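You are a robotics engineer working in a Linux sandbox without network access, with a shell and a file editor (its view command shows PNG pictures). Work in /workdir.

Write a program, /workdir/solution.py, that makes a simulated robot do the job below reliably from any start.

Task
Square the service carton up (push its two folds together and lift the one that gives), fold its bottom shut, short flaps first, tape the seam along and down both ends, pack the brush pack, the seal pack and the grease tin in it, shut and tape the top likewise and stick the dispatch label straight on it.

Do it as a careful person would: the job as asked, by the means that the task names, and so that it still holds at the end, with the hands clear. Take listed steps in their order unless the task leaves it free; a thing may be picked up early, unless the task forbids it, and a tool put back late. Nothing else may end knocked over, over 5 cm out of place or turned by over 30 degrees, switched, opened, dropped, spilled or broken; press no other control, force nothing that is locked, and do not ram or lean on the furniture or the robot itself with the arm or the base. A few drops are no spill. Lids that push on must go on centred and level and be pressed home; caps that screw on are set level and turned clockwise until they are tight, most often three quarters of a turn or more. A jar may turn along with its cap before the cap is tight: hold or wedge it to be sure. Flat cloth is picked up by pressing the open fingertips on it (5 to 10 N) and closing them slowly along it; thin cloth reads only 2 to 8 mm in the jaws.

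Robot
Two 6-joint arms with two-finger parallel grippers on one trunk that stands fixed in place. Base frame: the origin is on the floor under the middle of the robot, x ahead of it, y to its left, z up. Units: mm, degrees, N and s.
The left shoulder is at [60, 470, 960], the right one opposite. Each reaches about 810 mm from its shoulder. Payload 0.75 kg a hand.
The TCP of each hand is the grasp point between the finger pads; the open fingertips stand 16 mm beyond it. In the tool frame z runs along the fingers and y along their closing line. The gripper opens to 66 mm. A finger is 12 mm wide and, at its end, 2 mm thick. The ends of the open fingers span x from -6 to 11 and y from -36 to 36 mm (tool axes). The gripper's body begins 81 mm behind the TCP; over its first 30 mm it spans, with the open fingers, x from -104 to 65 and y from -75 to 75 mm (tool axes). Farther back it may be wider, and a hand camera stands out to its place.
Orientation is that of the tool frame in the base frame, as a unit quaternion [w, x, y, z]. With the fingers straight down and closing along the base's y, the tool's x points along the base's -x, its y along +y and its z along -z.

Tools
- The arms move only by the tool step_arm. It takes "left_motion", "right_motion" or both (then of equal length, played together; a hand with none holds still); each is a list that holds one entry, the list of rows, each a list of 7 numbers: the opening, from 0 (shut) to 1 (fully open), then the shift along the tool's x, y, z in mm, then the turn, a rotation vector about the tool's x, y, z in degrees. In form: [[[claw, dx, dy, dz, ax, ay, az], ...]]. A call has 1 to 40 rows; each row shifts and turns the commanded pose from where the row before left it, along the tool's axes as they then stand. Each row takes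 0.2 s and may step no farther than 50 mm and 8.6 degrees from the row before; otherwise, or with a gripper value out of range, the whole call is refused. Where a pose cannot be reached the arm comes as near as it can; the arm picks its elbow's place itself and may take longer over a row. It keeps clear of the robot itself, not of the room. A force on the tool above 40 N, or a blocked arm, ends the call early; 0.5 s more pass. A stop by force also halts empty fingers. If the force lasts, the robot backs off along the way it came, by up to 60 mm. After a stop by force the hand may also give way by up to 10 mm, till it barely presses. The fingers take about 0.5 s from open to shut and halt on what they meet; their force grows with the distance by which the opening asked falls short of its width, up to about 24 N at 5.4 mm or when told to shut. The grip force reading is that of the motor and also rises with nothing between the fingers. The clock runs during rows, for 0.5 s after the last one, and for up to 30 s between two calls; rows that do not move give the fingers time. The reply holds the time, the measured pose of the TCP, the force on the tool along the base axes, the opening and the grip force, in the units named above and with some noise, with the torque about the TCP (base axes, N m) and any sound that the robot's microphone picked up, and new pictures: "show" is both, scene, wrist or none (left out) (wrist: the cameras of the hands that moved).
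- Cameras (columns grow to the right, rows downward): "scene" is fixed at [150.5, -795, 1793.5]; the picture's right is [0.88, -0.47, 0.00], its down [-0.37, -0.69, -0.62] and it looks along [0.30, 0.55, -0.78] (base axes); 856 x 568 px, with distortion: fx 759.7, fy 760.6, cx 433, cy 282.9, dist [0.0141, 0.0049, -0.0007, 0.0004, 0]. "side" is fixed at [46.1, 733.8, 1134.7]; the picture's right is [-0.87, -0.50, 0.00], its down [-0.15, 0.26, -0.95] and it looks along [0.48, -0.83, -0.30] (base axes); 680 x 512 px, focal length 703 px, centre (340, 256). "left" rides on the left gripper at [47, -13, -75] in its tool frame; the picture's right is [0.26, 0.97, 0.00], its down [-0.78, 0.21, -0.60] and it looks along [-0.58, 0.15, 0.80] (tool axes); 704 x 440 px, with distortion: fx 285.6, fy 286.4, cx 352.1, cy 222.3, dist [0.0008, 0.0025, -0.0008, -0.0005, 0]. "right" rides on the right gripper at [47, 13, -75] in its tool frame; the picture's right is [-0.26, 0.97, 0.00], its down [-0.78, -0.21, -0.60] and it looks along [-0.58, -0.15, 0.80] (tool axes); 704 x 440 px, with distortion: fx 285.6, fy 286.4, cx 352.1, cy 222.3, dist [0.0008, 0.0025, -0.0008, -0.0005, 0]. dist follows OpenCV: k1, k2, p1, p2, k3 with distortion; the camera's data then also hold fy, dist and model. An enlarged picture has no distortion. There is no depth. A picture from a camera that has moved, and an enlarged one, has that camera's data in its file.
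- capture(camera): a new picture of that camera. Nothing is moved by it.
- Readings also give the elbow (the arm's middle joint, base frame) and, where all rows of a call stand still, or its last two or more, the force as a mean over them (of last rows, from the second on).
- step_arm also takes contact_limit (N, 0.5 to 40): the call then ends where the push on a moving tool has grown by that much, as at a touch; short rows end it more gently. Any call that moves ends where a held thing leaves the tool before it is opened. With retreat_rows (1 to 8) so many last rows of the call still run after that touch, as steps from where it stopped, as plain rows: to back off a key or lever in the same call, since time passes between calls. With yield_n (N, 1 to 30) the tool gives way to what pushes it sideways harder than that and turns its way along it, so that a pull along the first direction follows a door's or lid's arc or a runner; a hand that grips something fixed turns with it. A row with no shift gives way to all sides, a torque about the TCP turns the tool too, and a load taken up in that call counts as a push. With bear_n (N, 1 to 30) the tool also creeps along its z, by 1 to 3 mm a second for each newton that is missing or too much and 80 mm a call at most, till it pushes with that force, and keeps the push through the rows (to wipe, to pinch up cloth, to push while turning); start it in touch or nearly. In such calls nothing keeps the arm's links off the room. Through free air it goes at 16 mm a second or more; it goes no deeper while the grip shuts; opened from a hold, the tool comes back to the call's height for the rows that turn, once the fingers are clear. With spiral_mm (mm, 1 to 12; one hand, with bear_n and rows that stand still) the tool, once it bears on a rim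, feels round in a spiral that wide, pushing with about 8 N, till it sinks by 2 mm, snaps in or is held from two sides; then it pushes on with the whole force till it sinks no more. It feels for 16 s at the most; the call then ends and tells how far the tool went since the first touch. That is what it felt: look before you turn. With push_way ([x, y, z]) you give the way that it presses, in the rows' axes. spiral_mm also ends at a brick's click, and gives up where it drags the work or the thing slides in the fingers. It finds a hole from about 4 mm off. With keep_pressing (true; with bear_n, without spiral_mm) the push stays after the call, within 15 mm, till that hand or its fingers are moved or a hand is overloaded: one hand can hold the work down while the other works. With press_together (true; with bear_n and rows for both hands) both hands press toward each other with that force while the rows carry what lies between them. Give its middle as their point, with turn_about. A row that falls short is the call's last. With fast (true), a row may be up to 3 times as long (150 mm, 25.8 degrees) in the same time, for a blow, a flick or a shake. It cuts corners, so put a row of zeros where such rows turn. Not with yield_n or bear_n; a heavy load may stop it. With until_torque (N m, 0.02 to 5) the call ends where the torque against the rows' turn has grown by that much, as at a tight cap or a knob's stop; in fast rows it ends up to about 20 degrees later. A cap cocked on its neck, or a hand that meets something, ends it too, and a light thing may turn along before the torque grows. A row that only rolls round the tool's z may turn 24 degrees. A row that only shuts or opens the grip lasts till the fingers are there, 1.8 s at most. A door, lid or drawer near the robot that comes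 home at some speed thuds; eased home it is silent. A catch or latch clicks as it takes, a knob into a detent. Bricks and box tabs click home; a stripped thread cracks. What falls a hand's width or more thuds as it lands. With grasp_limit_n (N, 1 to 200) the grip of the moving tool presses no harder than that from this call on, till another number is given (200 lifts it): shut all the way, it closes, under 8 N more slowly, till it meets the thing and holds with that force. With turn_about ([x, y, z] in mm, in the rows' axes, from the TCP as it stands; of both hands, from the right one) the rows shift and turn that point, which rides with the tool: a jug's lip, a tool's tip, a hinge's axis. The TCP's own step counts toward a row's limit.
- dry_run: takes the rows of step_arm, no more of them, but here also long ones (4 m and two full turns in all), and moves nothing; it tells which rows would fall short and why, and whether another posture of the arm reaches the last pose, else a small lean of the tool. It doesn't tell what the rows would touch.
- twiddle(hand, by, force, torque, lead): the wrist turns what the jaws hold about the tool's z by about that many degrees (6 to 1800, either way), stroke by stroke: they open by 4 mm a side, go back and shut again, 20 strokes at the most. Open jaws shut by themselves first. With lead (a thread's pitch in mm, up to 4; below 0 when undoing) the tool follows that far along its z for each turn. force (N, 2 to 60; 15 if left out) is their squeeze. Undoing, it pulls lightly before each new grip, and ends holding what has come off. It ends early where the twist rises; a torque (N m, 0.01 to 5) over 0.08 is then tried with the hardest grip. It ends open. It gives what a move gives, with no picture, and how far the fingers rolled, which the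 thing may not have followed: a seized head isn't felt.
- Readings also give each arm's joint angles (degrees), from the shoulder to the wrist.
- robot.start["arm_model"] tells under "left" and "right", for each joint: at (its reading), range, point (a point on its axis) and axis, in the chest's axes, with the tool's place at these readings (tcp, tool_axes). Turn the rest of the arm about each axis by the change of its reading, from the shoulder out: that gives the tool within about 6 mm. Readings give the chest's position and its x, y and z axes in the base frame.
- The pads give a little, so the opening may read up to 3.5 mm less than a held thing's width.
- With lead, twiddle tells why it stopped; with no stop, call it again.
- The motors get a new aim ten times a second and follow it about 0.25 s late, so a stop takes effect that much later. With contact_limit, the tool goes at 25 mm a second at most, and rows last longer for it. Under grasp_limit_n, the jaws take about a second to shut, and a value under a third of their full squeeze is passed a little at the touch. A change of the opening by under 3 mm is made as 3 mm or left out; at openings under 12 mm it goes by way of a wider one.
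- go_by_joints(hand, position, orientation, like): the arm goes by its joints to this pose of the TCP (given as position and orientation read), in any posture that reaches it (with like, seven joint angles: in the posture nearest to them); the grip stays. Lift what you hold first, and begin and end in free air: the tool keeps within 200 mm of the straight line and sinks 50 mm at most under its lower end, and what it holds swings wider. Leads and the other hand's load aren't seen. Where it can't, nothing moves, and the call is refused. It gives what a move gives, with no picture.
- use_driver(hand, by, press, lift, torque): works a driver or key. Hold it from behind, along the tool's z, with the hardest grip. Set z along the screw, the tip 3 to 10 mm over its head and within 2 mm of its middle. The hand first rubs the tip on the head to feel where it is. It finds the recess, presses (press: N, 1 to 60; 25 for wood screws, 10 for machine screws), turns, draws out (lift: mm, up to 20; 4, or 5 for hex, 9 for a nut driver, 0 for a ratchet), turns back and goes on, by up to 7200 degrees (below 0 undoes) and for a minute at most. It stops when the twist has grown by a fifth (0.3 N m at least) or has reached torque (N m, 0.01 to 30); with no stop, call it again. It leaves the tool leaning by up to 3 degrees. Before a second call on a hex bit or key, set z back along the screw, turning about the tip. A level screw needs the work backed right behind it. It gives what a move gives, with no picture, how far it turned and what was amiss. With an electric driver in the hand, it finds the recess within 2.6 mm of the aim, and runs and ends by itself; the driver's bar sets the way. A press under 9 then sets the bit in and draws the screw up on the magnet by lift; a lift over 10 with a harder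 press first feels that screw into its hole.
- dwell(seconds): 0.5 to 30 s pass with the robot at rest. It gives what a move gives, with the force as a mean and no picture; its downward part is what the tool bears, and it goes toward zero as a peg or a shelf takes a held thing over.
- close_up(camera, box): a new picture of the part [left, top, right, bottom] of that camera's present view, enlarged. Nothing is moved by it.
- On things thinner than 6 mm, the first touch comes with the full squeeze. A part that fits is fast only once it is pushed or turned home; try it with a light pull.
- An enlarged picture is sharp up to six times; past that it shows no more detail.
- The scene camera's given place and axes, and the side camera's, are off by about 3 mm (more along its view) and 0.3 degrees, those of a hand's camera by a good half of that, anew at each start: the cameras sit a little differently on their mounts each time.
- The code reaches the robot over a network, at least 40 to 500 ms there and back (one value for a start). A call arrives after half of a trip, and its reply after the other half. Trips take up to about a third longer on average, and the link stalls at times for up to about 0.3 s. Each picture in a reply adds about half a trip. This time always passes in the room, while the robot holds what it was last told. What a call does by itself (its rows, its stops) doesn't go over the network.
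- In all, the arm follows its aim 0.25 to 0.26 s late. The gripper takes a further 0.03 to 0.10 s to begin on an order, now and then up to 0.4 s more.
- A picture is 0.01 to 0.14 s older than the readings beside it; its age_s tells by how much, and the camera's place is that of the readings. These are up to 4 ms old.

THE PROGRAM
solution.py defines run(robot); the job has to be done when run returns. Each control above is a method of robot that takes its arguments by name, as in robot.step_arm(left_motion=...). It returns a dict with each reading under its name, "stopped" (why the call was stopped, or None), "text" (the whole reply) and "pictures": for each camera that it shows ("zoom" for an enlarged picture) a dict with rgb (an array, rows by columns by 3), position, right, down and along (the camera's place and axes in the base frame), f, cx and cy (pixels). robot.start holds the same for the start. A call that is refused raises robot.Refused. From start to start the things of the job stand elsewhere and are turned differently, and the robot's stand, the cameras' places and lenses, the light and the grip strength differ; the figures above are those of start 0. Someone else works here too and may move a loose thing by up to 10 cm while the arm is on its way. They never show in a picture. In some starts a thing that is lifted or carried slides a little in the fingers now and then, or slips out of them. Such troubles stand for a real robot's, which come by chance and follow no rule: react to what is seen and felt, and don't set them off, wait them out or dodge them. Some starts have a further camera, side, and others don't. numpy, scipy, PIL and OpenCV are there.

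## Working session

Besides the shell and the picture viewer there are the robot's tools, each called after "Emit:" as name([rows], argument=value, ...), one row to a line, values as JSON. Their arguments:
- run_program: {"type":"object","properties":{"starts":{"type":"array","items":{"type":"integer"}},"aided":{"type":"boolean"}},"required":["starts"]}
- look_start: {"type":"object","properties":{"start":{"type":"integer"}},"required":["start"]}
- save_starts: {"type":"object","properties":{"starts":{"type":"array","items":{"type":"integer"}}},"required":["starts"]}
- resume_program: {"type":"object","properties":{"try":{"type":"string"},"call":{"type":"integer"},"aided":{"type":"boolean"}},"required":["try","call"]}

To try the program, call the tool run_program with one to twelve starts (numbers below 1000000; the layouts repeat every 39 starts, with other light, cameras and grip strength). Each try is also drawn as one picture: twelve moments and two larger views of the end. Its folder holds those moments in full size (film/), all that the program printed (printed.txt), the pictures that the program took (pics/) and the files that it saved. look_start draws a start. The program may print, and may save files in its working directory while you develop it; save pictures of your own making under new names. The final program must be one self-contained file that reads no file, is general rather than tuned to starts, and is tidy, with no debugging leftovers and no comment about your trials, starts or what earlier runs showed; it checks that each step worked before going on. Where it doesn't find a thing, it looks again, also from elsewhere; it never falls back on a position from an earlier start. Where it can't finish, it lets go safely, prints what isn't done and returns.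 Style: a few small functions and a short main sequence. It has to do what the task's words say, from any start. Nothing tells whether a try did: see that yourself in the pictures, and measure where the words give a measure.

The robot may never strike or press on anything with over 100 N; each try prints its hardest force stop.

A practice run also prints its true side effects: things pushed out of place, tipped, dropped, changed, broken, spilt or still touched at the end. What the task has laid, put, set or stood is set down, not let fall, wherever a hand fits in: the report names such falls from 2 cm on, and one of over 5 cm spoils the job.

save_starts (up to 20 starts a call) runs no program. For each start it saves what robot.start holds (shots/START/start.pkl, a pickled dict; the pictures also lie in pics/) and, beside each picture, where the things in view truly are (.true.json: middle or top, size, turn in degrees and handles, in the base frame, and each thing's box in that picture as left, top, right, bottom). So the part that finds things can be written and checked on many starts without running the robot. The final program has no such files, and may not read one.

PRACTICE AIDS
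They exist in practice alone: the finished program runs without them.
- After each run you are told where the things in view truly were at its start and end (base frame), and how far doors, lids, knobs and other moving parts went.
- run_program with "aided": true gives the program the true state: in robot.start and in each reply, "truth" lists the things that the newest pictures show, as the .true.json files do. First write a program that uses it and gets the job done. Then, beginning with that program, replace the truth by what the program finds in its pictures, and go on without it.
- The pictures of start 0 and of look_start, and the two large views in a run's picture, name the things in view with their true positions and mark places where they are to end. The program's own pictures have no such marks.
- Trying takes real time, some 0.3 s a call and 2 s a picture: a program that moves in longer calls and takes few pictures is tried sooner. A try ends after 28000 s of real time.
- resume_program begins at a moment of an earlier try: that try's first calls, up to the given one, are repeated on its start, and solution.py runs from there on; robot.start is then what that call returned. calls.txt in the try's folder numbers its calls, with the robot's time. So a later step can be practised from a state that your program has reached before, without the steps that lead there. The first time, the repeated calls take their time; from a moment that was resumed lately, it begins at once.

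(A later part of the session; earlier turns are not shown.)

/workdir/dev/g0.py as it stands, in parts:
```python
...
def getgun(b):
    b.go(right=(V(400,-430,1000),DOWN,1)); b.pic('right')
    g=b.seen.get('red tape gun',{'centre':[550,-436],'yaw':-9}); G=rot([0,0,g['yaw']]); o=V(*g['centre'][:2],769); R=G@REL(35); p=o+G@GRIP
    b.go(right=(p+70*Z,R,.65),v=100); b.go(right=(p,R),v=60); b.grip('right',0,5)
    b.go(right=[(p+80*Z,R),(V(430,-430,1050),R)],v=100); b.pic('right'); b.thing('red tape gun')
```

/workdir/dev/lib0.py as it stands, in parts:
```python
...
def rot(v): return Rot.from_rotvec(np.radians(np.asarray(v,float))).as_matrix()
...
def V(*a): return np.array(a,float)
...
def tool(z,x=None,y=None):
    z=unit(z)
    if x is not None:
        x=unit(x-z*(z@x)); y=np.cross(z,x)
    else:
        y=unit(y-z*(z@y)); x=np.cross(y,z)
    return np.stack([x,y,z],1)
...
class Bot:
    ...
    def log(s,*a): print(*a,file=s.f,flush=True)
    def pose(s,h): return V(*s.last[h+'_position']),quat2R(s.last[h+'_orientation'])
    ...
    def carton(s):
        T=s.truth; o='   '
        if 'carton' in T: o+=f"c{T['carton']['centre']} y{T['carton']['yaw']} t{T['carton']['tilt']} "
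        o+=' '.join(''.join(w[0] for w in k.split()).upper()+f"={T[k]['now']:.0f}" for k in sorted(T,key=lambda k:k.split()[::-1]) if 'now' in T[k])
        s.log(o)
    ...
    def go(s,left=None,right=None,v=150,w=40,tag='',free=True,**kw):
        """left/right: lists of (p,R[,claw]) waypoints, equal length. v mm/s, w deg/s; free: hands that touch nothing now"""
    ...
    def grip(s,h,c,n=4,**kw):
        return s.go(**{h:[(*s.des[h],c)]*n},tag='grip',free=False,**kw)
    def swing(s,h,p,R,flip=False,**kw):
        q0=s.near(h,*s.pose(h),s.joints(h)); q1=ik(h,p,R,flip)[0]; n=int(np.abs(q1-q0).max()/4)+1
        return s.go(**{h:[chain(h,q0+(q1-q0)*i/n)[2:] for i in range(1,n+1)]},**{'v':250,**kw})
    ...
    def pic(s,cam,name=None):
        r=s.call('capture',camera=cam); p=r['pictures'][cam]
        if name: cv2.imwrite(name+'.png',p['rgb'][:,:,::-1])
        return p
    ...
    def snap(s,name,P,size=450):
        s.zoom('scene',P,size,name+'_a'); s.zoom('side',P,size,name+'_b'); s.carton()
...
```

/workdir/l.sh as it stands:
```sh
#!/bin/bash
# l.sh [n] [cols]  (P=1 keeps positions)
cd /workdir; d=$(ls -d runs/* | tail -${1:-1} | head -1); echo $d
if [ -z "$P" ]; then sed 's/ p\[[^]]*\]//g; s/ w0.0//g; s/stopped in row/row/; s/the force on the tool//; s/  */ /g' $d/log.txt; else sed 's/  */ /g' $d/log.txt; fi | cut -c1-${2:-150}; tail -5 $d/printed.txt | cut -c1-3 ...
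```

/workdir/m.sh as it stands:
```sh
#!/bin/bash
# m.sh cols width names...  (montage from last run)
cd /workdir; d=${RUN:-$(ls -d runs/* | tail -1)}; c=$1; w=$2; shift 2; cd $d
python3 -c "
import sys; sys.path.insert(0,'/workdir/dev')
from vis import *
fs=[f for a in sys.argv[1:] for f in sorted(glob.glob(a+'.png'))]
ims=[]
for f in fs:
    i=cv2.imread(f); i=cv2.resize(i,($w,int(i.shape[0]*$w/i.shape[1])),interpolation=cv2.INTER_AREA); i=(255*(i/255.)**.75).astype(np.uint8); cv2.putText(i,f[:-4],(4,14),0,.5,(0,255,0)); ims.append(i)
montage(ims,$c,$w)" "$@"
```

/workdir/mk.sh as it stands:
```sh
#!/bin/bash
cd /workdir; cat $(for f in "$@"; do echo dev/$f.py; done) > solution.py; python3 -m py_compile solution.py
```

View /workdir/start0/pics/000_scene.png

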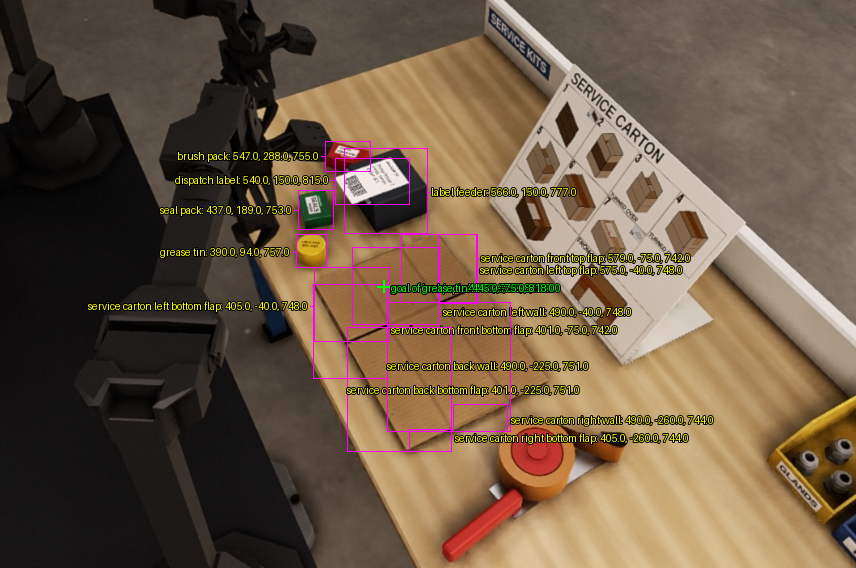

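```bash
cd /workdir; cat dev/e5.py dev/e6.py dev/e9.py dev/g0.py; ./l.sh 1 200; ./m.sh 3 450 'w_*' 'x_*' 'y_*'
```

```text
def tip(p,R,y=0): return (p-R@V(2,y,16),R)
def run(robot):
    b=Bot(robot); c=b.truth['carton']; u=rot([0,0,c['yaw']])@X; n=np.cross(Z,u); o=V(*c['centre'][:2],0)-110*u-25*n
    def RL(t): return tool(rot(n*-t)@-Z,x=-n)
    def RR(t): return tool(rot(n*t)@-Z,x=-n)
    def L(s,z,t): return (*tip(o+s*u+z*Z,RL(t)),0)
    def Rr(s,z,t): return (*tip(o+s*u+z*Z,RR(t)),0)
    def st():
        T=b.truth; b.log('    ',T['carton']['centre'],T['carton']['tilt'],[T[k]['now'] for k in T if 'wall' in k]); return max(b.truth[k]['now']%176 for k in b.truth if k in('left wall','right wall'))
    M=o+185*u+780*Z; TL=33
    b.go(left=L(-20,860,15)); b.go(left=L(-20,756,15),v=100); b.go(left=L(-20,728,15),v=25,contact_limit=10)
    z=b.pose('left')[0][2]-L(0,0,15)[0][2]; b.go(left=L(30,z,15),v=40,free=False); b.go(left=L(15,770,TL),v=40,free=False)
    c=b.truth['carton']; u=rot([0,0,c['yaw']])@X; n=np.cross(Z,u); o=V(*c['centre'][:2],0)-110*u-25*n; st()
    b.go(right=Rr(395,860,33))
    b.go(left=L(-20,756,TL),right=Rr(395,756,33),v=100)
    b.go(left=L(-20,728,TL),v=25,contact_limit=10)
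    b.go(right=Rr(395,728,33),v=25,contact_limit=10)
    zl=b.pose('left')[0][2]-L(0,0,TL)[0][2]; zr=b.pose('right')[0][2]-Rr(0,0,33)[0][2]
    b.log(zl,zr)
    t,z=33,8
    b.go(left=L(-20,zl-1,TL),right=Rr(395,zr+z,t),v=40)
    b.go(left=L(12,zl-1,TL),right=Rr(358,zr+z,t),v=25,free=False); st()
    b.go(left=L(14,zl-1,TL),right=Rr(356,zr+z+20,t),v=25,free=False); st()
    def arc(th,d,t):
        a=np.radians(th); ph=np.arctan2(150*np.sin(a),220+150*np.cos(a)) if th<76 else np.radians(70)
        return Rr(220+150*np.cos(a)-d*np.cos(ph)+3*np.sin(a),zr+2+150*np.sin(a)-d*np.sin(ph),t)
    P=[(20,7,30),(30,5,25),(45,4,20),(60,4,12),(75,4,5)]
    b.go(left=[L(d,zl-1,TL+th*.1) for th,d,t in P],right=[arc(*p) for p in P],v=50,free=False); st()
    def fork(th,w,t,ds,dz):
        a=np.radians(th); R=RR(t); P=o+(220+150*np.cos(a)+3*np.sin(a)+ds)*u+(zr+5+150*np.sin(a)+dz)*Z
        return (P-R@V(2,w/2+2,16),R,w/66)
    w=30
    b.go(right=[fork(75,w*k/4,5+28*k/4,-2,-4) for k in(1,2,3,4)],v=25,w=15,free=False,tag='open'); st(); b.snap('a',o+250*u+860*Z,200)
    b.go(right=[fork(75,w,33,-2,6),fork(75,w,33,-26,6)],v=25,free=False,tag='over'); st(); b.snap('b',o+250*u+860*Z,200)
    b.go(right=fork(75,w,33,-26,-4),v=25,free=False,tag='press'); st()
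    b.go(left=[L(-15,zl+15,TL+7),L(-70,zl+90,TL),L(-130,zl+220,TL)],v=100,free=False); st()
    for th in (90,105,120,135): b.go(right=fork(th,w,33,-26,-4),v=40,free=False,tag=str(th)); st()
    b.snap('s',M,480)
    b.go(right=[fork(th,w,33,-26,-3) for th in(120,105,90)],v=40,free=False); st()
    b.go(right=fork(90,w,33,-26,40),v=40,free=False); st()
    b.call('dwell',seconds=5); st()
    b.call('dwell',seconds=20); st()
    b.snap('t',M,480)
def tip(p,R,y=0): return (p-R@V(2,y,16),R)
def run(robot):
    b=Bot(robot); b.pic('scene'); T=b.seen; c=T['carton']; u=rot([0,0,c['yaw']])@X; n=np.cross(Z,u)
    F=V(*T['back bottom flap']['centre']); B0=np.stack([u,n,Z],1); C=F+88*n-76*Z
    R=rot(u*-25)@tool(rot(Z*25)@n,x=SX*u); p=F-13*n+23*Z
    b.go(right=(b.pose('right')[0]+V(-60,-60,110),b.pose('right')[1],.6))
    q=p-23*Z-5*n; b.swing('right',q-45*n+150*Z,R); b.go(right=(q-45*n,R)); b.go(right=[(q,R),(p,R)],v=60); b.grip('right',0,5); b.carton()
    def hand(c,ph,yaw):
        M=rot(Z*yaw)@rot(u*-ph); k=ph/90; return c+M@(p+k*(F-18*n-p)-C),M@rot(u*25*k)@R
    G=V(400,-220,0); P=[]
    for ph in range(10,91,10):
        a=np.radians(ph); q=C+(G-C)*ph/90; q[2]=742+126*np.sin(a)+75*np.cos(a)+25*ph/90; P.append(hand(q,ph,0))
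    b.go(right=P[:4],v=100,w=25); b.carton(); b.snap('a',G+850*Z,500)
    b.go(right=P[4:],v=100,w=25); b.carton(); b.snap('b',G+850*Z,500)
    Y_=165-c['yaw']-360
    b.go(right=[hand(G+893*Z,90,Y_*k/8) for k in range(1,9)],v=100,w=30); b.carton()
    b.go(right=hand(G+867*Z,90,Y_),v=30); b.carton(); b.grip('right',.4,3); p2,R2=b.pose('right'); b.go(right=(p2+90*Z,R2)); b.snap('c',G+850*Z,500)
SX=1
def tip(p,R,y=0): return (p-R@V(2,y,16),R)
def run(robot):
    b=Bot(robot); b.claw['right']=0
    def flap(name,m,hold=0):
        b.pic('scene'); T=b.seen; W=V(*T[name+' wall']['centre']); O=V(*T[{'left':'right','right':'left'}[name]+' wall']['centre']); a=unit(T[name+' bottom flap']['axis']); e=np.cross(a,Z); e*=np.sign(e@(O-W)); H=W+46.5*Z+1.5*e; k=np.cross(Z,e)
        s=a*np.sign(-a[1]); ph0=T[name+' bottom flap']['now']
        def P(ph,off=0):
            t=np.interp(ph,[0,60,110],[35,35,0]); l=.33*(1-t/35); R=rot(k*t)@tool(-Z*np.cos(l)-s*np.sin(l),x=s)
            q=rot(k*ph)@(75*Z-4*e)-rot(k*59)@Z*np.interp(ph,[0,59],[10,18]) if ph<59 else rot(k*ph)@(np.interp(ph,[60,120,160],[57,57,57])*Z-4*e)
            return (*tip(H+q+off*Z-s*18*(1-t/35),R),0)
        b.go(right=(b.pose('right')[0]*V(1,1,0)+1090*Z,b.pose('right')[1],0)); b.go(right=[P(ph0,80),P(ph0,15)],v=120)
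        b.go(right=[P(p) for p in np.arange(ph0,m+1,8)],v=30,tag=f'{name}{m}'); b.carton()
        for i in range(hold//30): b.call('dwell',seconds=30)
        b.carton()
        b.go(right=[P(p,6) for p in np.arange(m,m-50,-10)]+[P(m-50,70)],v=60,free=False); b.carton()
    flap('right',148,30); flap('right',148,60); flap('right',148,120); b.call('dwell',seconds=30); b.carton(); flap('left',148,120); b.call('dwell',seconds=30); b.carton(); b.go(right=(b.pose('right')[0]+100*Z,b.pose('right')[1]))
def tip(p,R,y=0): return (p-R@V(2,y,16),R)
ROLLER=V(141.5,-50.5,0); GRIP=V(-40,-17.5,-5)
def REL(t): return rot(Y*-t)@tool(-Z,x=-X)
def gun(P,az,gam):
    a=rot([0,0,az])@X; G=rot(-a*gam)@np.stack([-Z,np.cross(a,Z),-a],1)
    return P+G@(GRIP-ROLLER),G@REL(40)
def getgun(b):
    b.go(right=(V(400,-430,1000),DOWN,1)); b.pic('right')
    g=b.seen.get('red tape gun',{'centre':[550,-436],'yaw':-9}); G=rot([0,0,g['yaw']]); o=V(*g['centre'][:2],769); R=G@REL(35); p=o+G@GRIP
    b.go(right=(p+70*Z,R,.65),v=100); b.go(right=(p,R),v=60); b.grip('right',0,5)
    b.go(right=[(p+80*Z,R),(V(430,-430,1050),R)],v=100); b.pic('right'); b.thing('red tape gun')
runs/036_start1
#2 t656 R e[ 2.4 1.3 -3.7] r1.0 F[-6.5 -4.3 -4.9] w66.1
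#4 t666 R e[ 1.3 -1.9 -2.2] r0.5 F[1. 1.4 3.1] w66.1
#5 t668 R e[1. 3.8 2.7] r0.8 F[ 1.2 -0.2 3.2] w66.1
#6 wedge0 t670 R e[ 0.7 -1.1 0.5] r0.6 F[0.7 0.8 3.5] w66.1
 c[436.0, -145.0, 866.0] y156.0 t90 BBF=-3 FBF=-1 LBF=89 RBF=80 BTF=1 FTF=1 LTF=-0 BW=93 LW=87 RW=87
#7 wedge-6 t671 R e[ 1.3 -1. -0.2] r0.5 F[1.3 1.4 3.8] w65.9
 c[436.0, -145.0, 866.0] y156.0 t90 BBF=-3 FBF=-1 LBF=94 RBF=80 BTF=1 FTF=1 LTF=-0 BW=93 LW=87 RW=87
#8 wedge-12 t672 R e[ 1. -1.4 0.4] r0.7 F[1.1 1.3 4.5] w66.1
 c[436.0, -145.0, 866.0] y156.0 t90 BBF=-3 FBF=-1 LBF=99 RBF=80 BTF=1 FTF=1 LTF=-0 BW=93 LW=87 RW=87
#9 wedge-18 t673 R e[ 1.8 -2.5 0.3] r0.5 F[-1.5 -1.1 2.5] w65.9
 c[436.0, -145.0, 866.0] y156.0 t90 BBF=-3 FBF=-1 LBF=104 RBF=83 BTF=1 FTF=1 LTF=-0 BW=93 LW=87 RW=87
 c[436.0, -145.0, 866.0] y156.0 t90 BBF=-3 FBF=-1 LBF=104 RBF=83 BTF=1 FTF=1 LTF=-0 BW=93 LW=87 RW=87
#14 t678 L e[-1. -1. -3.] r0.5 F[-8.9 9.7 -3. ]
#15 t681 L e[ 2.5 1. -2.3] r0.5 F[-8.5 11.5 -0.6] w14.0
#16 t682 L e[ 0.6 -0.6 5.4] r0.6 F[ 2.6 -1.3 5.5] w14.6
 c[435.0, -146.0, 866.0] y156.0 t90 BBF=-3 FBF=3 LBF=104 RBF=84 BTF=2 FTF=1 LTF=-0 BW=93 LW=87 RW=87
#17 L20 t684 L e[4.5 1.8 7.6] r1.0 F[-7.2 12.1 2. ] w14.8
 c[421.0, -152.0, 866.0] y161.0 t90 BBF=-3 FBF=7 LBF=105 RBF=80 BTF=3 FTF=0 LTF=-0 RTF=0 BW=93 LW=87 RW=87
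#18 L40 t686 L e[ 6.3 2.2 15. ] r1.5 F[-7. 13.7 4.9] w15.3
 c[411.0, -162.0, 866.0] y164.0 t90 BBF=-3 FBF=11 LBF=105 RBF=80 BTF=5 FTF=-1 LTF=-0 RTF=0 BW=93 LW=87 RW=87
 c[411.0, -162.0, 866.0] y164.0 t90 BBF=-3 FBF=11 LBF=105 RBF=80 BTF=6 FTF=-1 LTF=-0 RTF=0 BW=93 LW=87 RW=87
#21 t688 R e[ 2.2 -3.2 -0.2] r0.5 F[ 0.4 -1. -5.1] w45.9
#22 t690 R e[ 1.3 -3.3 -2. ] r0.4 F[-4.5 -2.4 -3.3] w45.9
 c[406.0, -166.0, 866.0] y165.0 t90 BBF=-3 FBF=9 LBF=102 RBF=80 BTF=4 FTF=-2 LTF=-0 RTF=0 BW=93 LW=87 RW=87
#23 L90 t693 L e[-2.4 -1.7 -0. ] r0.2 F[ 2.6 -2.6 3.1] w14.0
 c[388.0, -218.0, 866.0] y168.0 t90 BBF=-3 FBF=7 LBF=90 RBF=80 BTF=2 FTF=-1 LTF=-0 RTF=0 BW=93 LW=87 RW=87
 c[388.0, -218.0, 866.0] y168.0 t90 BBF=-3 FBF=7 LBF=90 RBF=80 BTF=2 FTF=-1 LTF=-0 RTF=0 BW=93 LW=87 RW=87
```

View /tmp/m.png

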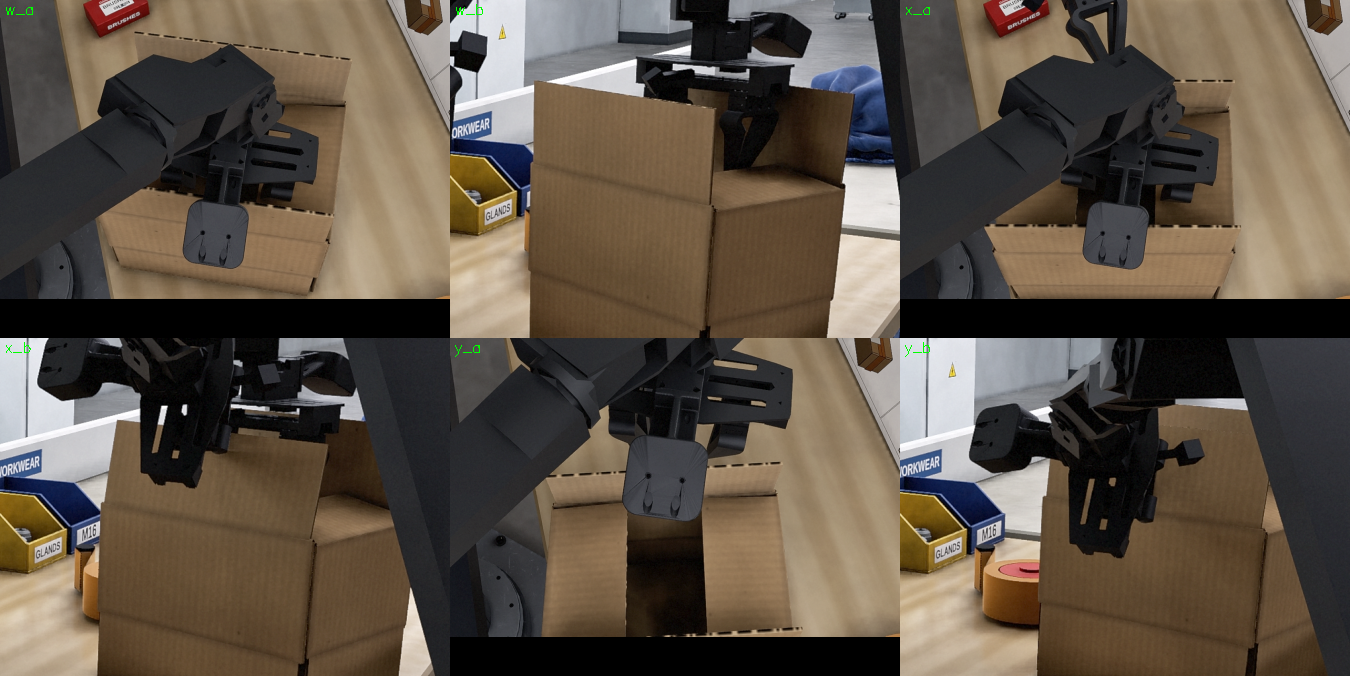

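```bash
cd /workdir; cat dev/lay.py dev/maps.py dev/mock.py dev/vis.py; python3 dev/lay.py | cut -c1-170
```

```text
import json,glob,numpy as np
def layout(s):
    T={}
    for f in glob.glob(f'/workdir/shots/{s}/pics/*.true.json'):
        d=json.load(open(f)); d=d['things'] if isinstance(d,dict) and 'things' in d else d
        for t in d: T[t['name'].replace('service carton ','').replace('service ','')]=t
    return T
if __name__=='__main__':
    for s in range(39):
        T=layout(s); f=lambda k:(f"{T[k]['centre'][0]:4.0f},{T[k]['centre'][1]:4.0f},{T[k]['yaw']:4.0f}" if k in T else ' '*14)
        print(s,'|'.join(f(k) for k in ['carton','label feeder','red tape gun','brush pack','seal pack','grease tin']))
from vis import *
import sys
ims=[]
for s in map(int,sys.argv[1:]):
    c=load(f'../shots/{s}/pics/000_scene'); sc=.3
    # x up, y left
    Y,X=np.meshgrid(np.arange(500,-800,-1/sc),np.arange(900,150,-1/sc))
    P=np.stack([X,Y,X*0+745],-1); uv=project(c,P).astype(np.float32)
    im=cv2.remap(cv2.GaussianBlur(c['rgb'],(3,3),0),uv[...,0],uv[...,1],cv2.INTER_LINEAR)[:,:,::-1].copy()
    px=lambda x,y:(int((500-y)*sc),int((900-x)*sc))
    for r,col in((600,(0,255,0)),(700,(0,255,255)),(770,(0,0,255))): cv2.circle(im,px(60,470),int(r*sc),col)
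    for r,col in((600,(255,255,0)),): cv2.circle(im,px(60,-470),int(r*sc),col)
    for x in range(200,900,100):
        for y in range(-700,500,100): cv2.circle(im,px(x,y),1 if y else 2,(255,255,255),-1)
    cv2.putText(im,str(s),(5,15),0,.5,(255,255,255)); ims.append(im)
montage(ims,4)
"""ideal offline robot: python3 dev/mock.py START -> runs solution.py, prints limit warnings"""
import sys,os,pickle,json,glob,importlib.util,numpy as np
sys.path.insert(0,'/workdir/dev')
from scipy.spatial.transform import Rotation as Rot
class Mock:
    class Refused(Exception): pass
    def __init__(s,n,m):
        s.m=m; s.start=pickle.load(open(f'/workdir/shots/{n}/start.pkl','rb')); T={}
        for f in glob.glob(f'/workdir/shots/{n}/pics/*.true.json'):
            d=json.load(open(f)); d=d['things'] if isinstance(d,dict) and 'things' in d else d
            for t in d: T[t['name']]=t
        if n==1: T['red tape gun']={'name':'red tape gun','centre':[550,-436,769],'yaw':-9,'tilt':0,'foot_top_z':[740,798]}
        s.start['truth']=list(T.values()); s.r={k:v for k,v in s.start.items() if k!='pictures'}; s.r['text']=''
    def put(s,h,p,R):
        q=s.m.Bot.near(None,h,p,R,np.delete(s.r[h+'_joint angles'],2))
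        s.r[h+'_position']=list(p); s.r[h+'_orientation']=s.m.R2quat(R); s.r[h+'_joint angles']=list(np.insert(q,2,0))
    def step_arm(s,**k):
        for h in('left','right'):
            for row in k.get(h+'_motion',[[]])[0]:
                p=np.array(s.r[h+'_position']); R=s.m.quat2R(s.r[h+'_orientation']); s.put(h,p+R@row[1:4],R@s.m.rot(row[4:])); s.r[h+'_width']=66*row[0]
        s.r['time_s']+=.5+.2*max(len(k.get(h+'_motion',[[]])[0]) for h in('left','right')); return dict(s.r)
    def go_by_joints(s,hand,position,orientation,like=None):
        if like: s.r[hand+'_joint angles']=list(like)
        s.put(hand,np.array(position),s.m.quat2R(orientation)); return dict(s.r)
    def dwell(s,**k): return dict(s.r)
    def capture(s,camera,**k): p=s.start['pictures'][camera]; return {'pictures':{camera:p,'zoom':p},'truth':s.r['truth']}
    close_up=capture
if __name__=='__main__':
    os.makedirs('/tmp/mock',exist_ok=True); os.chdir('/tmp/mock'); open('log.txt','w')
    sp=importlib.util.spec_from_file_location('sol','/workdir/solution.py'); m=importlib.util.module_from_spec(sp); sp.loader.exec_module(m)
    m.run(Mock(int(sys.argv[1]),m)); L=open('log.txt').read().split('\n')
    bad=[l+'  @'+next((x for x in L[i:] if x.startswith('#')),'')[:30] for i,l in enumerate(L) if '!!' in l]; print('\n'.join(bad[:12]) or 'no limits')
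import numpy as np, cv2, json, pickle, glob
np.set_printoptions(precision=1, suppress=True, linewidth=200)
def load(path):
    path=path.replace('.png','')
    c=json.load(open(path+'.json')); c['rgb']=cv2.imread(path+'.png')[:,:,::-1].copy(); return c
def project(c,P):
    P=np.asarray(P,float); d=P-np.array(c['position'])
    z=d@np.array(c['along']); x=d@np.array(c['right'])/z; y=d@np.array(c['down'])/z
    k=c.get('dist')
    if k is not None:
        r2=x*x+y*y; s=1+k[0]*r2+k[1]*r2*r2+k[4]*r2**3
        x,y=x*s+2*k[2]*x*y+k[3]*(r2+2*x*x), y*s+k[2]*(r2+2*y*y)+2*k[3]*x*y
    return np.stack([c['f']*x+c['cx'],c.get('fy',c['f'])*y+c['cy']],-1)
def ray(c,uv):
    uv=np.asarray(uv,float).reshape(-1,1,2)
    K=np.array([[c['f'],0,c['cx']],[0,c.get('fy',c['f']),c['cy']],[0,0,1]])
    n=cv2.undistortPoints(uv,K,np.array(c.get('dist',[0]*5),float)).reshape(-1,2)
    d=n[:,:1]*np.array(c['right'])+n[:,1:]*np.array(c['down'])+np.array(c['along'])
    return d/np.linalg.norm(d,axis=1)[:,None]
def onplane(c,uv,z):
    d=ray(c,uv); p=np.array(c['position']); return p+d*((z-p[2])/d[:,2:])
def rect(c,o,yaw,z,xr,yr,s=2,grid=20):
    a=np.radians(yaw); ex=np.array([np.cos(a),np.sin(a),0]); ey=np.array([-ex[1],ex[0],0])
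    X,Y=np.meshgrid(np.arange(xr[0],xr[1],1/s),np.arange(yr[1],yr[0],-1/s))
    P=np.array([o[0],o[1],z])+X[...,None]*ex+Y[...,None]*ey
    uv=project(c,P).astype(np.float32)
    im=cv2.remap(c['rgb'],uv[...,0],uv[...,1],cv2.INTER_CUBIC)[:,:,::-1].copy()
    if grid:
        for x in range(int(np.ceil(xr[0]/grid))*grid,int(xr[1]),grid):
            for y in range(int(np.ceil(yr[0]/grid))*grid,int(yr[1]),grid):
                cv2.circle(im,(int((x-xr[0])*s),int((yr[1]-y)*s)),1,(255,255,0) if x and y else (255,0,0),-1)
            cv2.putText(im,str(x),(int((x-xr[0])*s)-10,12),0,0.35,(255,255,255))
        for y in range(int(np.ceil(yr[0]/grid))*grid,int(yr[1]),grid): cv2.putText(im,str(y),(0,int((yr[1]-y)*s)+4),0,0.35,(255,255,255))
    return im
def montage(ims,cols,w=None,out='/tmp/m.png'):
    ims=[cv2.imread(i) if isinstance(i,str) else i for i in ims]
    w=w or ims[0].shape[1]; h=max(int(i.shape[0]*w/i.shape[1]) for i in ims)
    o=np.zeros((h*((len(ims)+cols-1)//cols),w*cols,3),np.uint8)
    for k,i in enumerate(ims):
        hh=int(i.shape[0]*w/i.shape[1]); o[k//cols*h:k//cols*h+hh,k%cols*w:k%cols*w+w]=cv2.resize(i,(w,hh),interpolation=cv2.INTER_AREA)
    cv2.imwrite(out,o)
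def rect3(c,o,ex,ey,xr,yr,s=2,grid=20,gamma=1):
    X,Y=np.meshgrid(np.arange(xr[0],xr[1],1/s),np.arange(yr[1],yr[0],-1/s))
    P=np.array(o)+X[...,None]*ex+Y[...,None]*ey
    uv=project(c,P).astype(np.float32)
    im=cv2.remap(c['rgb'],uv[...,0],uv[...,1],cv2.INTER_CUBIC)[:,:,::-1].copy()
    im=(255*(im/255.)**gamma).astype(np.uint8)
    if grid:
        for x in range(int(np.ceil(xr[0]/grid))*grid,int(xr[1]),grid):
            for y in range(int(np.ceil(yr[0]/grid))*grid,int(yr[1]),grid):
                cv2.circle(im,(int((x-xr[0])*s),int((yr[1]-y)*s)),1,(255,255,0) if x and y else (0,0,255),-1)
            cv2.putText(im,str(x),(int((x-xr[0])*s)-10,12),0,0.35,(0,0,255))
        for y in range(int(np.ceil(yr[0]/grid))*grid,int(yr[1]),grid): cv2.putText(im,str(y),(0,int((yr[1]-y)*s)+4),0,0.35,(0,0,255))
    return im
0  490, -75, -90| 566, 150, -90|              | 547, 288, 131| 437, 189,-103| 390,  94, -34
1  435, -66,-100| 551, 217, -91|              | 335, 120,  16| 433, 399,-142| 553, 334,  23
2  354,-275, -97|              | 447,-612, -12| 306, 189,  71| 288,  50, 180| 302, -99,-169
3  480,-162, -79| 569,  93, -70|              | 378,  35, -43| 435, 185,  82| 547, 266,  74
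4  490,-175, -90| 566,  50, -90|              | 395,  10,  -6| 395,  95,   7| 386, 198,  -5
5  455,-137, -63| 546,  99, -81|              | 425, 149,-113| 520, 226, 100| 500, 329,  67
6  426,-293,-101|              |              | 390, 146,  69| 292,-101, 168| 292,  79,-111
7  460,-196, -98| 478,  80, -81|              | 350,  64,-108| 416, 264, 115| 592, 222, 180
8               | 581, -28, -84|              | 385, -53, -69| 403,  71,-115| 517, 129, 125
9  437,-236, -63| 571, -25, -91|              | 292, -99, -89| 436,  50,-124| 416, 160, 142
10  484,-246, -96| 495,  45, -60|              | 341, -29,   4| 326,  68,  -7| 335, 145,  80
11  490,-125, -90| 566, 100, -90|              | 395,  60,  -6| 361, 140,  71| 362, 260,  18
12               |              |              | 336,  43,  26| 483, 193,  78| 386, 166,-111
13  412,-256, -75| 598, -20,-111|              | 445, -44,  57| 606, 123,-166| 468,  61, 131
14               |              |              | 550, 151,  87| 434, 122,-134| 400, -35, -47
15  495,-100,-103| 589, 155, -83|              | 362, 147, -49| 409, 282,  -6| 364, 364,-124
16  490,-175, -90| 566,  50, -90|              | 433,   1, -93| 498, 192, -44| 408, 209, 148
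17  440,-125, -90| 516, 100, -90|              | 303,  32, -78| 403, 181,  15| 303, 224, -46
18  444,-225, -98| 538,  60, -98|              | 327, -26,  61| 353, 134, 116| 516, 195,-123
19  409,-250, -69| 462,  -6, -84|              | 409, 125,  74| 322,  97, 176| 482, 248, -86
20  484,-120,-110| 622,  96,-102|              | 410, 250, -95| 442, 102, 127| 489, 282, -77
21  401,-198, -94| 518,  88,-110|              | 335,  25,  84| 298, 150,  -2| 403, 251, 136
22  433,-195,-102|              |              | 377,  53,-129| 319, 177, 153| 470, 257, 161
23  436,-185, -99| 472,  23, -98|              | 357, 152,  13| 336, 295,  58| 555, 202, 141
24  341, -97,-102| 442, 138,-108|              | 293, 130,-103| 423, 265,   0| 454, 364, -72
25  440,-175, -90| 516,  50, -90|              | 419, 259,-136| 394,  10,  10| 521, 164, 105
26  432,-187, -95|              |              | 596, 182, 134| 463, 134, -48| 430,  17, -18
27  460,-240, -61|              |              | 408, -65, -16| 373,  60, 151| 398, 201,  18
28  461,-168, -60| 590,  66, -87|              | 469,  47,-105| 556, 233,-166| 426, 234,-128
29  460,-236, -80| 572, -17, -98|              | 356,   1,  23| 320, 146,-124| 462, 184, -98
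30               | 608,  95, -94|              | 454,  67, 150| 477, 187,   5| 456, 291, 162
31  438,-176, -82| 444,  99, -82|              | 317,  49,   1| 314, 159,-126| 422, 261, -79
32  496,-150, -97| 533, 132, -87|              | 404,  49, -12| 395, 209, -70| 547, 284, 129
33  440,-225, -90| 516,   0, -90|              | 419, 194,-172| 297, 142, -98| 467, 108,  23
34  513,-198,-124| 544,  95,-101|              | 405,  55,  36| 370, 175, -69| 494, 222, -80
35  417,-114, -88| 516, 100, -90|              | 497, 232,-100| 366, 116, -73| 346, 231, 120
36  380,-224, -65| 486,  94, -99|              | 374, -37,  -7| 332,  88, 139| 341, 264,-160
37  402,-241,-102| 476,  53, -78|              | 336, -70, -12| 316,  51,  14| 402, 195, -55
38  440,-125, -90| 516, 100, -90|              | 425, 316, -18| 294, 198,   2| 410, 221,-177
```

```bash
cd /workdir; cat > dev/h0.py <<'E'
def tip(p,R,y=0): return (p-R@V(2,y,16),R)
def cs(a): return np.cos(np.radians(a)),np.sin(np.radians(a))
def az(a): return rot(Z*a)@X
def box(b,pic=True):
    if pic: b.pic('scene')
    T=b.seen; F=V(*T['carton']['centre']); B=V(*T['back wall']['centre']); u=az(T['carton']['yaw']); u*=np.sign(-u[0])
    return (F+B)/2+50.5*Z,u,np.cross(u,Z)
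def lpinch(C,u,l,th,lean=65,back=0,up=0):
    c,s=cs(th); d=c*Z-s*l; n=c*l+s*Z; cl,sl=cs(lean); z=-(sl*u+cl*d); R=tool(z,x=-d)
    return (C+73.3*l+1.7*n+58*d+95*u-back*z+up*Z,R)
E
cat > dev/e12.py <<'E'
def run(robot):
    b=Bot(robot); b.claw['right']=0; C,u,l=box(b); b.log(C,u)
    b.go(right=(b.pose('right')[0]*V(1,1,0)+1100*Z-80*Y,b.pose('right')[1],1))
    b.claw['left']=.6
    b.swing('left',*lpinch(C,u,l,0,back=50,up=60)); b.go(left=lpinch(C,u,l,0,back=45),v=80); b.go(left=lpinch(C,u,l,0),v=50); b.grip('left',0,5); b.carton()
    C1=V(400,-150,C[2]); u1=az(165); l1=np.cross(u1,Z)
    b.go(left=lpinch(C1,u1,l1,0,up=2),v=50,free=False); C,u,l=box(b); b.carton(); b.log(C,u)
    R=tool(-Z,x=l)
    P=lambda z:tip(C-38*l+z*Z,R)
    b.swing('right',*P(130)); b.go(right=P(25),v=80)
    for z in(-12,-24,-35): b.go(right=P(z),v=30,free=z==-12,tag=f'wedge{z}'); b.carton()
    b.snap('w',C,300)
    for a0,a1 in((0,15),(15,30),(30,45)): b.go(left=[lpinch(C1,u1,l1,p,up=-3*min(1,p/15)) for p in np.linspace(a0,a1,4)],v=25,free=False,tag=f'L{a1}'); b.carton()
    b.snap('x',C,300)
    b.go(right=(*P(-20),.6),free=False); b.go(right=P(140),v=100,free=False); b.carton(); b.snap('y',C,300)
E
./mk.sh lib0 h0 e12
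```

```text
(no output)
```

Emit:
resume_program(try="034_start1", call=140, aided=true)

```text
start 1: the program ran to its end; ended at 697 s after 27 calls; force stops 0; side effects: sk carton front bottom is still touched; picture: runs/037_start1/film.png
truly, at the start (base frame, mm): service carton middle [435.0, -66.0, 742.0], turned -100.0 degrees; brush pack middle [335.0, 120.0, 755.0], turned 16.0 degrees; service carton inside top [391.0, -59.0, 818.0], turned -100.0 degrees; seal pack middle [433.0, 399.0, 753.0], turned -142.0 degrees; grease tin middle [553.0, 334.0, 757.0], turned 23.0 degrees; dispatch label middle [525.0, 218.0, 815.0], turned -91.0 degrees; label feeder middle [551.0, 217.0, 777.0], turned -91.0 degrees; service carton front bottom flap middle [348.0, -51.0, 742.0], turned to 0.0 degrees (shut 90.0, open 0.0); service carton back bottom flap middle [322.0, -199.0, 751.0], turned to 0.0 degrees (shut 90.0, open 0.0); service carton left bottom flap middle [358.0, -17.0, 748.0], turned to 0.0 degrees (shut 90.0, open 0.0); service carton back wall middle [410.0, -214.0, 751.0], turned to 178.0 degrees (shut 90.0, open 0.0); service carton left wall middle [441.0, -32.0, 748.0], turned to 2.0 degrees (shut 90.0, open 0.0); service carton right bottom flap middle [320.0, -234.0, 744.0], turned to -0.0 degrees (shut 90.0, open 0.0); service carton right wall middle [404.0, -249.0, 744.0], turned to 2.0 degrees (shut 90.0, open 0.0); service carton front top flap middle [523.0, -81.0, 742.0], turned to 0.0 degrees (shut 90.0, open 0.0); service carton left top flap middle [525.0, -46.0, 748.0], turned to 0.0 degrees (shut 90.0, open 0.0)
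truly, at the end (base frame, mm): service carton middle [415.0, -96.0, 869.0], turned 163.0 degrees; brush pack middle [335.0, 120.0, 755.0], turned 16.0 degrees; service carton inside top [393.0, -170.0, 912.0], turned 163.0 degrees; seal pack middle [433.0, 399.0, 753.0], turned -142.0 degrees; grease tin middle [553.0, 334.0, 757.0], turned 23.0 degrees; dispatch label middle [525.0, 218.0, 815.0], turned -91.0 degrees; service carton right bottom flap middle [319.0, -149.0, 914.0], turned to 90.7 degrees (shut 90.0, open 0.0); service carton right wall middle [283.0, -136.0, 868.0], turned to 87.4 degrees (shut 90.0, open 0.0); service carton front bottom flap middle [408.0, -121.0, 948.0], turned to 41.1 degrees (shut 90.0, open 0.0); service carton back bottom flap middle [364.0, -243.0, 955.0], turned to -0.5 degrees (shut 90.0, open 0.0); service carton back wall middle [364.0, -241.0, 866.0], turned to 92.6 degrees (shut 90.0, open 0.0); service carton left bottom flap middle [460.0, -190.0, 915.0], turned to 89.4 degrees (shut 90.0, open 0.0); service carton right top flap middle [283.0, -134.0, 783.0], turned to 0.0 degrees (shut 90.0, open 0.0); service carton front top flap middle [416.0, -95.0, 780.0], turned to 1.0 degrees (shut 90.0, open 0.0); service carton left wall middle [497.0, -202.0, 868.0], turned to 87.4 degrees (shut 90.0, open 0.0); service carton back top flap middle [365.0, -237.0, 778.0], turned to 4.4 degrees (shut 90.0, open 0.0)
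truly, parts that move: service carton front bottom flap turns from 90 (shut) to 0 (open) degrees: 0 at the start, -1.3 to 41.6 on the way, 41.1 at the end; service carton back bottom flap turns from 90 (shut) to 0 (open) degrees: 0 at the start, -3.1 to 2.1 on the way, -0.5 at the end; service carton left bottom flap turns from 90 (shut) to 0 (open) degrees: 0 at the start, 0 to 109.7 on the way, 89.4 at the end; service carton back wall turns from 90 (shut) to 0 (open) degrees: 178 at the start, 92.5 to 178 on the way, 92.6 at the end; service carton left wall turns from 90 (shut) to 0 (open) degrees: 2 at the start, 2 to 87.5 on the way, 87.4 at the end; service carton right bottom flap turns from 90 (shut) to 0 (open) degrees: -0 at the start, -0 to 92.2 on the way, 90.7 at the end; service carton right wall turns from 90 (shut) to 0 (open) degrees: 2 at the start, 2 to 87.5 on the way, 87.4 at the end; service carton front top flap turns from 90 (shut) to 0 (open) degrees: 0 at the start, 0 to 1.1 on the way, 1 at the end
```

```bash
cd /workdir; ./l.sh 1 200; ./m.sh 3 450 'w_*' 'x_*' 'y_*'
```

```text
runs/037_start1
[ 401. -213.5 916.5] [-0.9 0.4 0. ]
#2 t656 R e[ 2.4 1.4 -3.1] r0.8 F[7.1 3.9 2.8] w66.1
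#3 t662 L e[-2.2 -2. -4.3] r0.8 F[-1.5 10. -0.4] w40.0
#4 t664 L e[ 2.2 1.8 -0.3] r0.3 F[-0.3 -2.3 2.5] w40.0
#5 t665 L e[-0.2 -0.4 -1. ] r0.2 F[-2.4 9.3 -0.6] w40.0
#6 grip t667 L e[ 1.2 -0.5 -1.9] r0.5 F[-2.2 9.5 -0.6] w2.5
 c[429.0, -157.0, 867.0] y155.0 t90 BBF=-3 FBF=-0 LBF=79 RBF=80 BTF=1 FTF=1 RTF=0 BW=93 LW=87 RW=87
#7 t669 L e[-0.7 -1.6 -3. ] r0.3 F[ 2.7 -11.7 -0.3] w2.5
 c[416.0, -92.0, 867.0] y163.0 t89 BBF=-3 FBF=-0 LBF=79 RBF=80 BTF=1 FTF=1 RTF=0 BW=93 LW=87 RW=87
[ 390.5 -164.5 918.5] [-1. 0.3 0. ]
#10 t680 R e[2.7 1.3 0.7] r0.7 F[-7.1 -6.7 -4.6] w66.1
#11 t682 R e[-1.2 1.5 -0.7] r0.6 F[0.4 0.7 3. ] w66.1
#12 wedge-12 t684 R e[ 1.6 -1. 1.1] r0.3 F[0.5 1.5 4.6] w65.9
 c[415.0, -89.0, 867.0] y163.0 t90 BBF=-3 FBF=-1 LBF=96 RBF=82 BTF=1 LTF=-0 RTF=0 BW=92 LW=88 RW=88
#13 wedge-24 t685 R e[ 2.8 -1.4 1.1] r0.4 F[ 1.1 -0.5 5.2] w66.1
 c[415.0, -89.0, 867.0] y163.0 t90 BBF=-3 FBF=-1 LBF=106 RBF=91 BTF=1 LTF=-0 RTF=0 BW=93 LW=87 RW=87
#14 wedge-35 t686 R e[ 4.7 -0.6 6.9] r0.9 F[ 1.1 1.8 18.2] w65.7
 c[415.0, -88.0, 868.0] y163.0 t90 BBF=-3 FBF=-1 LBF=110 RBF=92 BTF=0 FTF=1 LTF=-0 BW=92 LW=88 RW=88
 c[415.0, -88.0, 868.0] y163.0 t90 BBF=-3 FBF=-1 LBF=110 RBF=92 BTF=0 FTF=1 LTF=-0 BW=92 LW=88 RW=88
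#19 L15 t689 L e[-2.7 0. 3.2] r0.5 F[-3.5 15.1 2.1] w2.5
 c[414.0, -91.0, 868.0] y163.0 t91 BBF=-0 FBF=12 LBF=110 RBF=92 BTF=3 FTF=1 LTF=-0 BW=93 LW=87 RW=87
#20 L30 t691 L e[-4.2 -1.3 3.3] r0.4 F[-4.7 17.9 3.2] w2.7
 c[414.0, -94.0, 867.0] y163.0 t90 BBF=1 FBF=26 LBF=110 RBF=92 BTF=5 FTF=1 LTF=-0 BW=93 LW=87 RW=87
#21 L45 t693 L e[-4.8 -1.6 3.8] r0.7 F[-6. 19.7 3.7] w2.5
 c[414.0, -95.0, 868.0] y163.0 t91 BBF=2 FBF=42 LBF=110 RBF=92 BTF=6 FTF=1 LTF=-0 BW=93 LW=87 RW=87
 c[414.0, -95.0, 867.0] y163.0 t90 BBF=2 FBF=42 LBF=110 RBF=92 BTF=6 FTF=1 LTF=-0 BW=93 LW=87 RW=87
#24 t695 R e[ 3.4 -2.7 -1. ] r0.6 F[-0.9 -1. -5.4] w39.4
#25 t697 R e[ 2.7 -2.8 -0.7] r0.3 F[-5.9 -5.6 -4.5] w39.4
 c[415.0, -96.0, 869.0] y163.0 t91 BBF=-0 FBF=41 LBF=89 RBF=91 BTF=4 FTF=1 RTF=0 BW=93 LW=87 RW=87
 c[415.0, -96.0, 869.0] y163.0 t91 BBF=-0 FBF=41 LBF=89 RBF=91 BTF=4 FTF=1 RTF=0 BW=93 LW=87 RW=87
```

View /tmp/m.png

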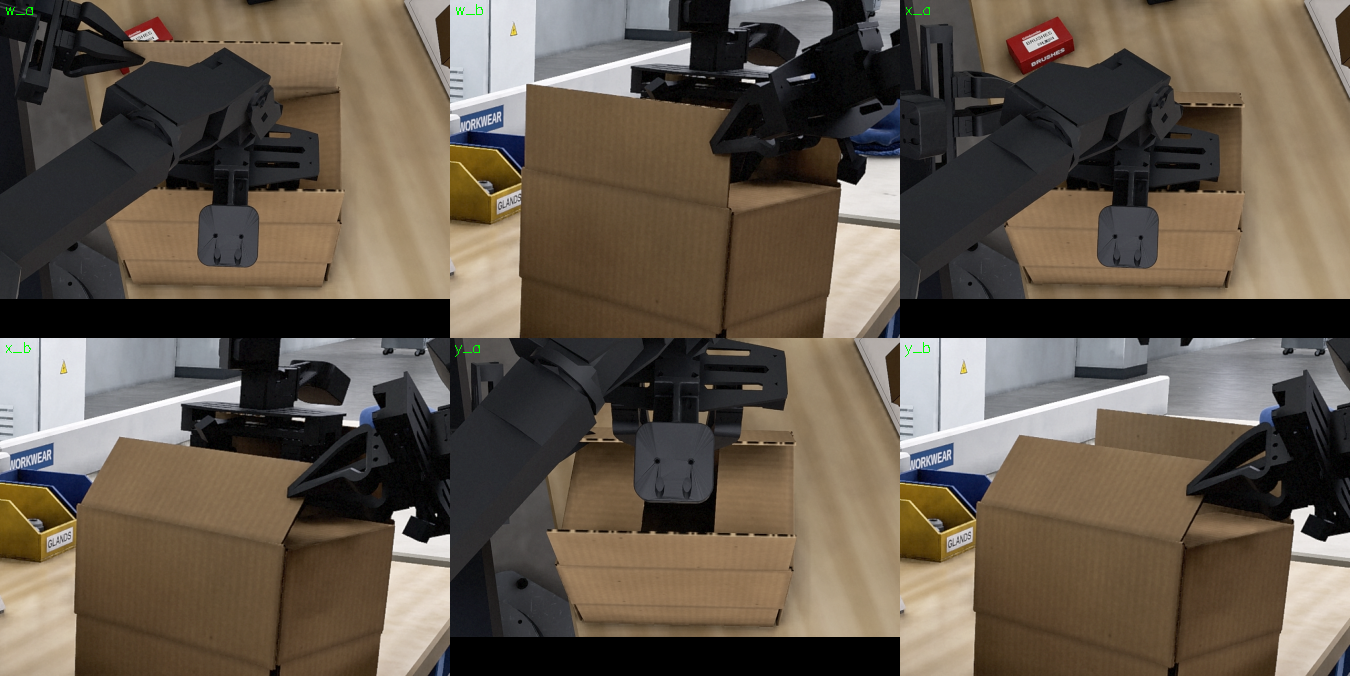

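```bash
cd /workdir
tail -3 runs/037_start1/calls.txt; cat dev/g1.py | tail -20; cat > dev/e13.py <<'E'
def run(robot):
    b=Bot(robot); b.claw['right']=0; b.claw['left']=0; C,u,l=box(b); b.log(C,u)
    R=tool(-Z,x=u); k=np.cross(Z,l); H=C-75*l
    def P(ph,off=0):
        q=rot(k*ph)@(np.interp(ph,[0,60,90],[60,62,55])*Z-np.interp(ph,[0,45,70],[9,6,2])*l)
        return (*tip(H+q+30*u+off*V(*(Z-.3*l)),R),0)
    b.go(right=P(0,70),v=120,w=60); b.go(right=P(0,0),v=80); b.carton()
    for a0,a1 in((0,30),(30,60),(60,90)): b.go(right=[P(p) for p in np.linspace(a0,a1,5)],v=40,free=a0==0,tag=f'R{a1}'); b.carton()
    b.go(right=P(90,-3),free=False); b.snap('a',C,300)
    b.grip('left',.5,3); p,RL=b.pose('left'); b.go(left=(p+50*u+10*Z,RL)); b.carton()
    C,u,l=box(b); z=rot(Z*-60)@V(*cs(45),0)[[0,2,1]]*V(1,1,-1); RL=tool(z,x=-Z); sg=np.sign(RL[:,1]@l); k=np.cross(l,Z); H=C+75*l
    L=lambda ph,off=0:(H+rot(-k*-ph)@(50*Z+4*l)+65*u+off*V(*(Z+.5*l))-RL@V(2,sg*34,16),RL,1)
    b.log(rot(k*90)@Z,l)
    b.go(left=[(p+50*u+100*Z,RL,1),L(15,60)],v=100); b.go(left=L(15,0),v=60); b.carton()
    b.snap('b',C,300)
E
./mk.sh lib0 h0 e13
```

```text
165 696.9 s step_arm
166 697.0 s close_up
167 697.2 s close_up
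def REL(t): return rot(Y*-t)@tool(-Z,x=-X)
def gun(P,az,gam):
    a=rot([0,0,az])@X; G=rot(-a*gam)@np.stack([-Z,np.cross(a,Z),-a],1)
    return P+G@(GRIP-ROLLER),G@REL(40)
def getgun(b):
    b.go(right=(V(400,-430,1000),DOWN,1)); b.pic('right')
    g=b.seen.get('red tape gun',{'centre':[550,-436],'yaw':-9}); G=rot([0,0,g['yaw']]); o=V(*g['centre'][:2],769); R=G@REL(35); p=o+G@GRIP
    b.go(right=(p+70*Z,R,.65),v=100); b.go(right=(p,R),v=60); b.grip('right',0,5)
    b.go(right=[(p+80*Z,R),(V(430,-430,1050),R)],v=100); b.pic('right'); b.thing('red tape gun')
def run(robot):
    b=Bot(robot); b.claw={'left':0,'right':0}; b.go(left=(b.pose('left')[0]+V(0,0,-3),b.pose('left')[1]),free=False)
    u=rot([0,0,-100])@X; n=np.cross(Z,u); o=V(435,-66,764)-110*u
    az=80; d=rot([0,0,az+90])@X
    for k,(s,m,gam,over,L) in enumerate([(340,40,0,7,60),(320,50,-36,4,60),(300,20,45,4,60),(280,-20,0,4,-60),(260,135,0,4,50),(135,70,0,4,60)]):
        P=o+s*u+m*n
        b.go(right=gun(P+25*Z,az,gam)); b.go(right=gun(P-20*Z,az,gam),v=25,contact_limit=6); P[2]=b.pose('right')[0][2]-gun(P*0,az,gam)[0][2]; b.log('case',k,P)
        b.go(right=[gun(P-over*Z,az,gam)]*6,v=25,free=False)
        b.go(right=gun(P+L*d-over*Z,az,gam),v=30,free=False,tag='roll'); b.go(right=gun(P+L*d*1.3+30*Z,az,gam),v=40,free=False,tag='up')
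        b.zoom('side',P+L*d/2+20*Z,220,f'a{k}')
    b.go(right=gun(V(480,-400,900),az,0)); b.snap('z',o+200*u,400)
```

```bash
cd /workdir; cat >> dev/h0.py <<'E'
def fp(H,e,ph,r,out=0):
    c,s=cs(ph); return H+r*(c*Z+s*e)+out*(s*Z-c*e)
def aim(a,tilt): c,s=cs(tilt); return s*az(a)-c*Z
E
cat > dev/e13.py <<'E'
def run(robot):
    b=Bot(robot); b.claw['right']=0; b.claw['left']=0; C,u,l=box(b); b.log(C,u)
    R=tool(-Z,x=u)
    def P(ph,off=0):
        return (*tip(fp(C-73.3*l+20*u,l,ph,np.interp(ph,[0,60,90],[60,62,55]),np.interp(ph,[0,45,70],[12,7,3]))+off*(Z-.3*l),R),0)
    b.go(right=P(0,70),v=120,w=60); b.go(right=P(0,0),v=80); b.carton()
    for a0,a1 in((0,30),(30,60),(60,90)): b.go(right=[P(p) for p in np.linspace(a0,a1,5)],v=40,free=a0==0,tag=f'R{a1}'); b.carton()
    b.go(right=P(90,-3),free=False); b.snap('a',C,300)
    b.grip('left',.4,3); p,R0=b.pose('left'); b.go(left=(p+50*u+10*Z,R0)); b.carton()
    C,u,l=box(b); RL=tool(aim(-60,45),x=-Z); sg=np.sign(RL[:,1]@l)
    L=lambda ph,off=0:(fp(C+73.3*l+55*u,-l,ph,48,5)+off*(Z+.5*l)-RL@V(2,sg*34,16),RL,1)
    b.go(left=[(p+50*u+100*Z,R0,1),L(15,60)],v=100); b.go(left=L(15,0),v=60); b.carton()
    b.snap('b',C,300)
    for a0,a1 in((15,50),(50,90)): b.go(left=[L(p) for p in np.linspace(a0,a1,5)],v=40,free=False,tag=f'L{a1}'); b.carton()
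    b.go(left=L(90,-8),free=False); b.carton()
    b.go(right=P(90,100),free=False); b.snap('c',C,300)
    getgun(b)
E
./mk.sh lib0 h0 g0 e13
```

```text
(no output)
```

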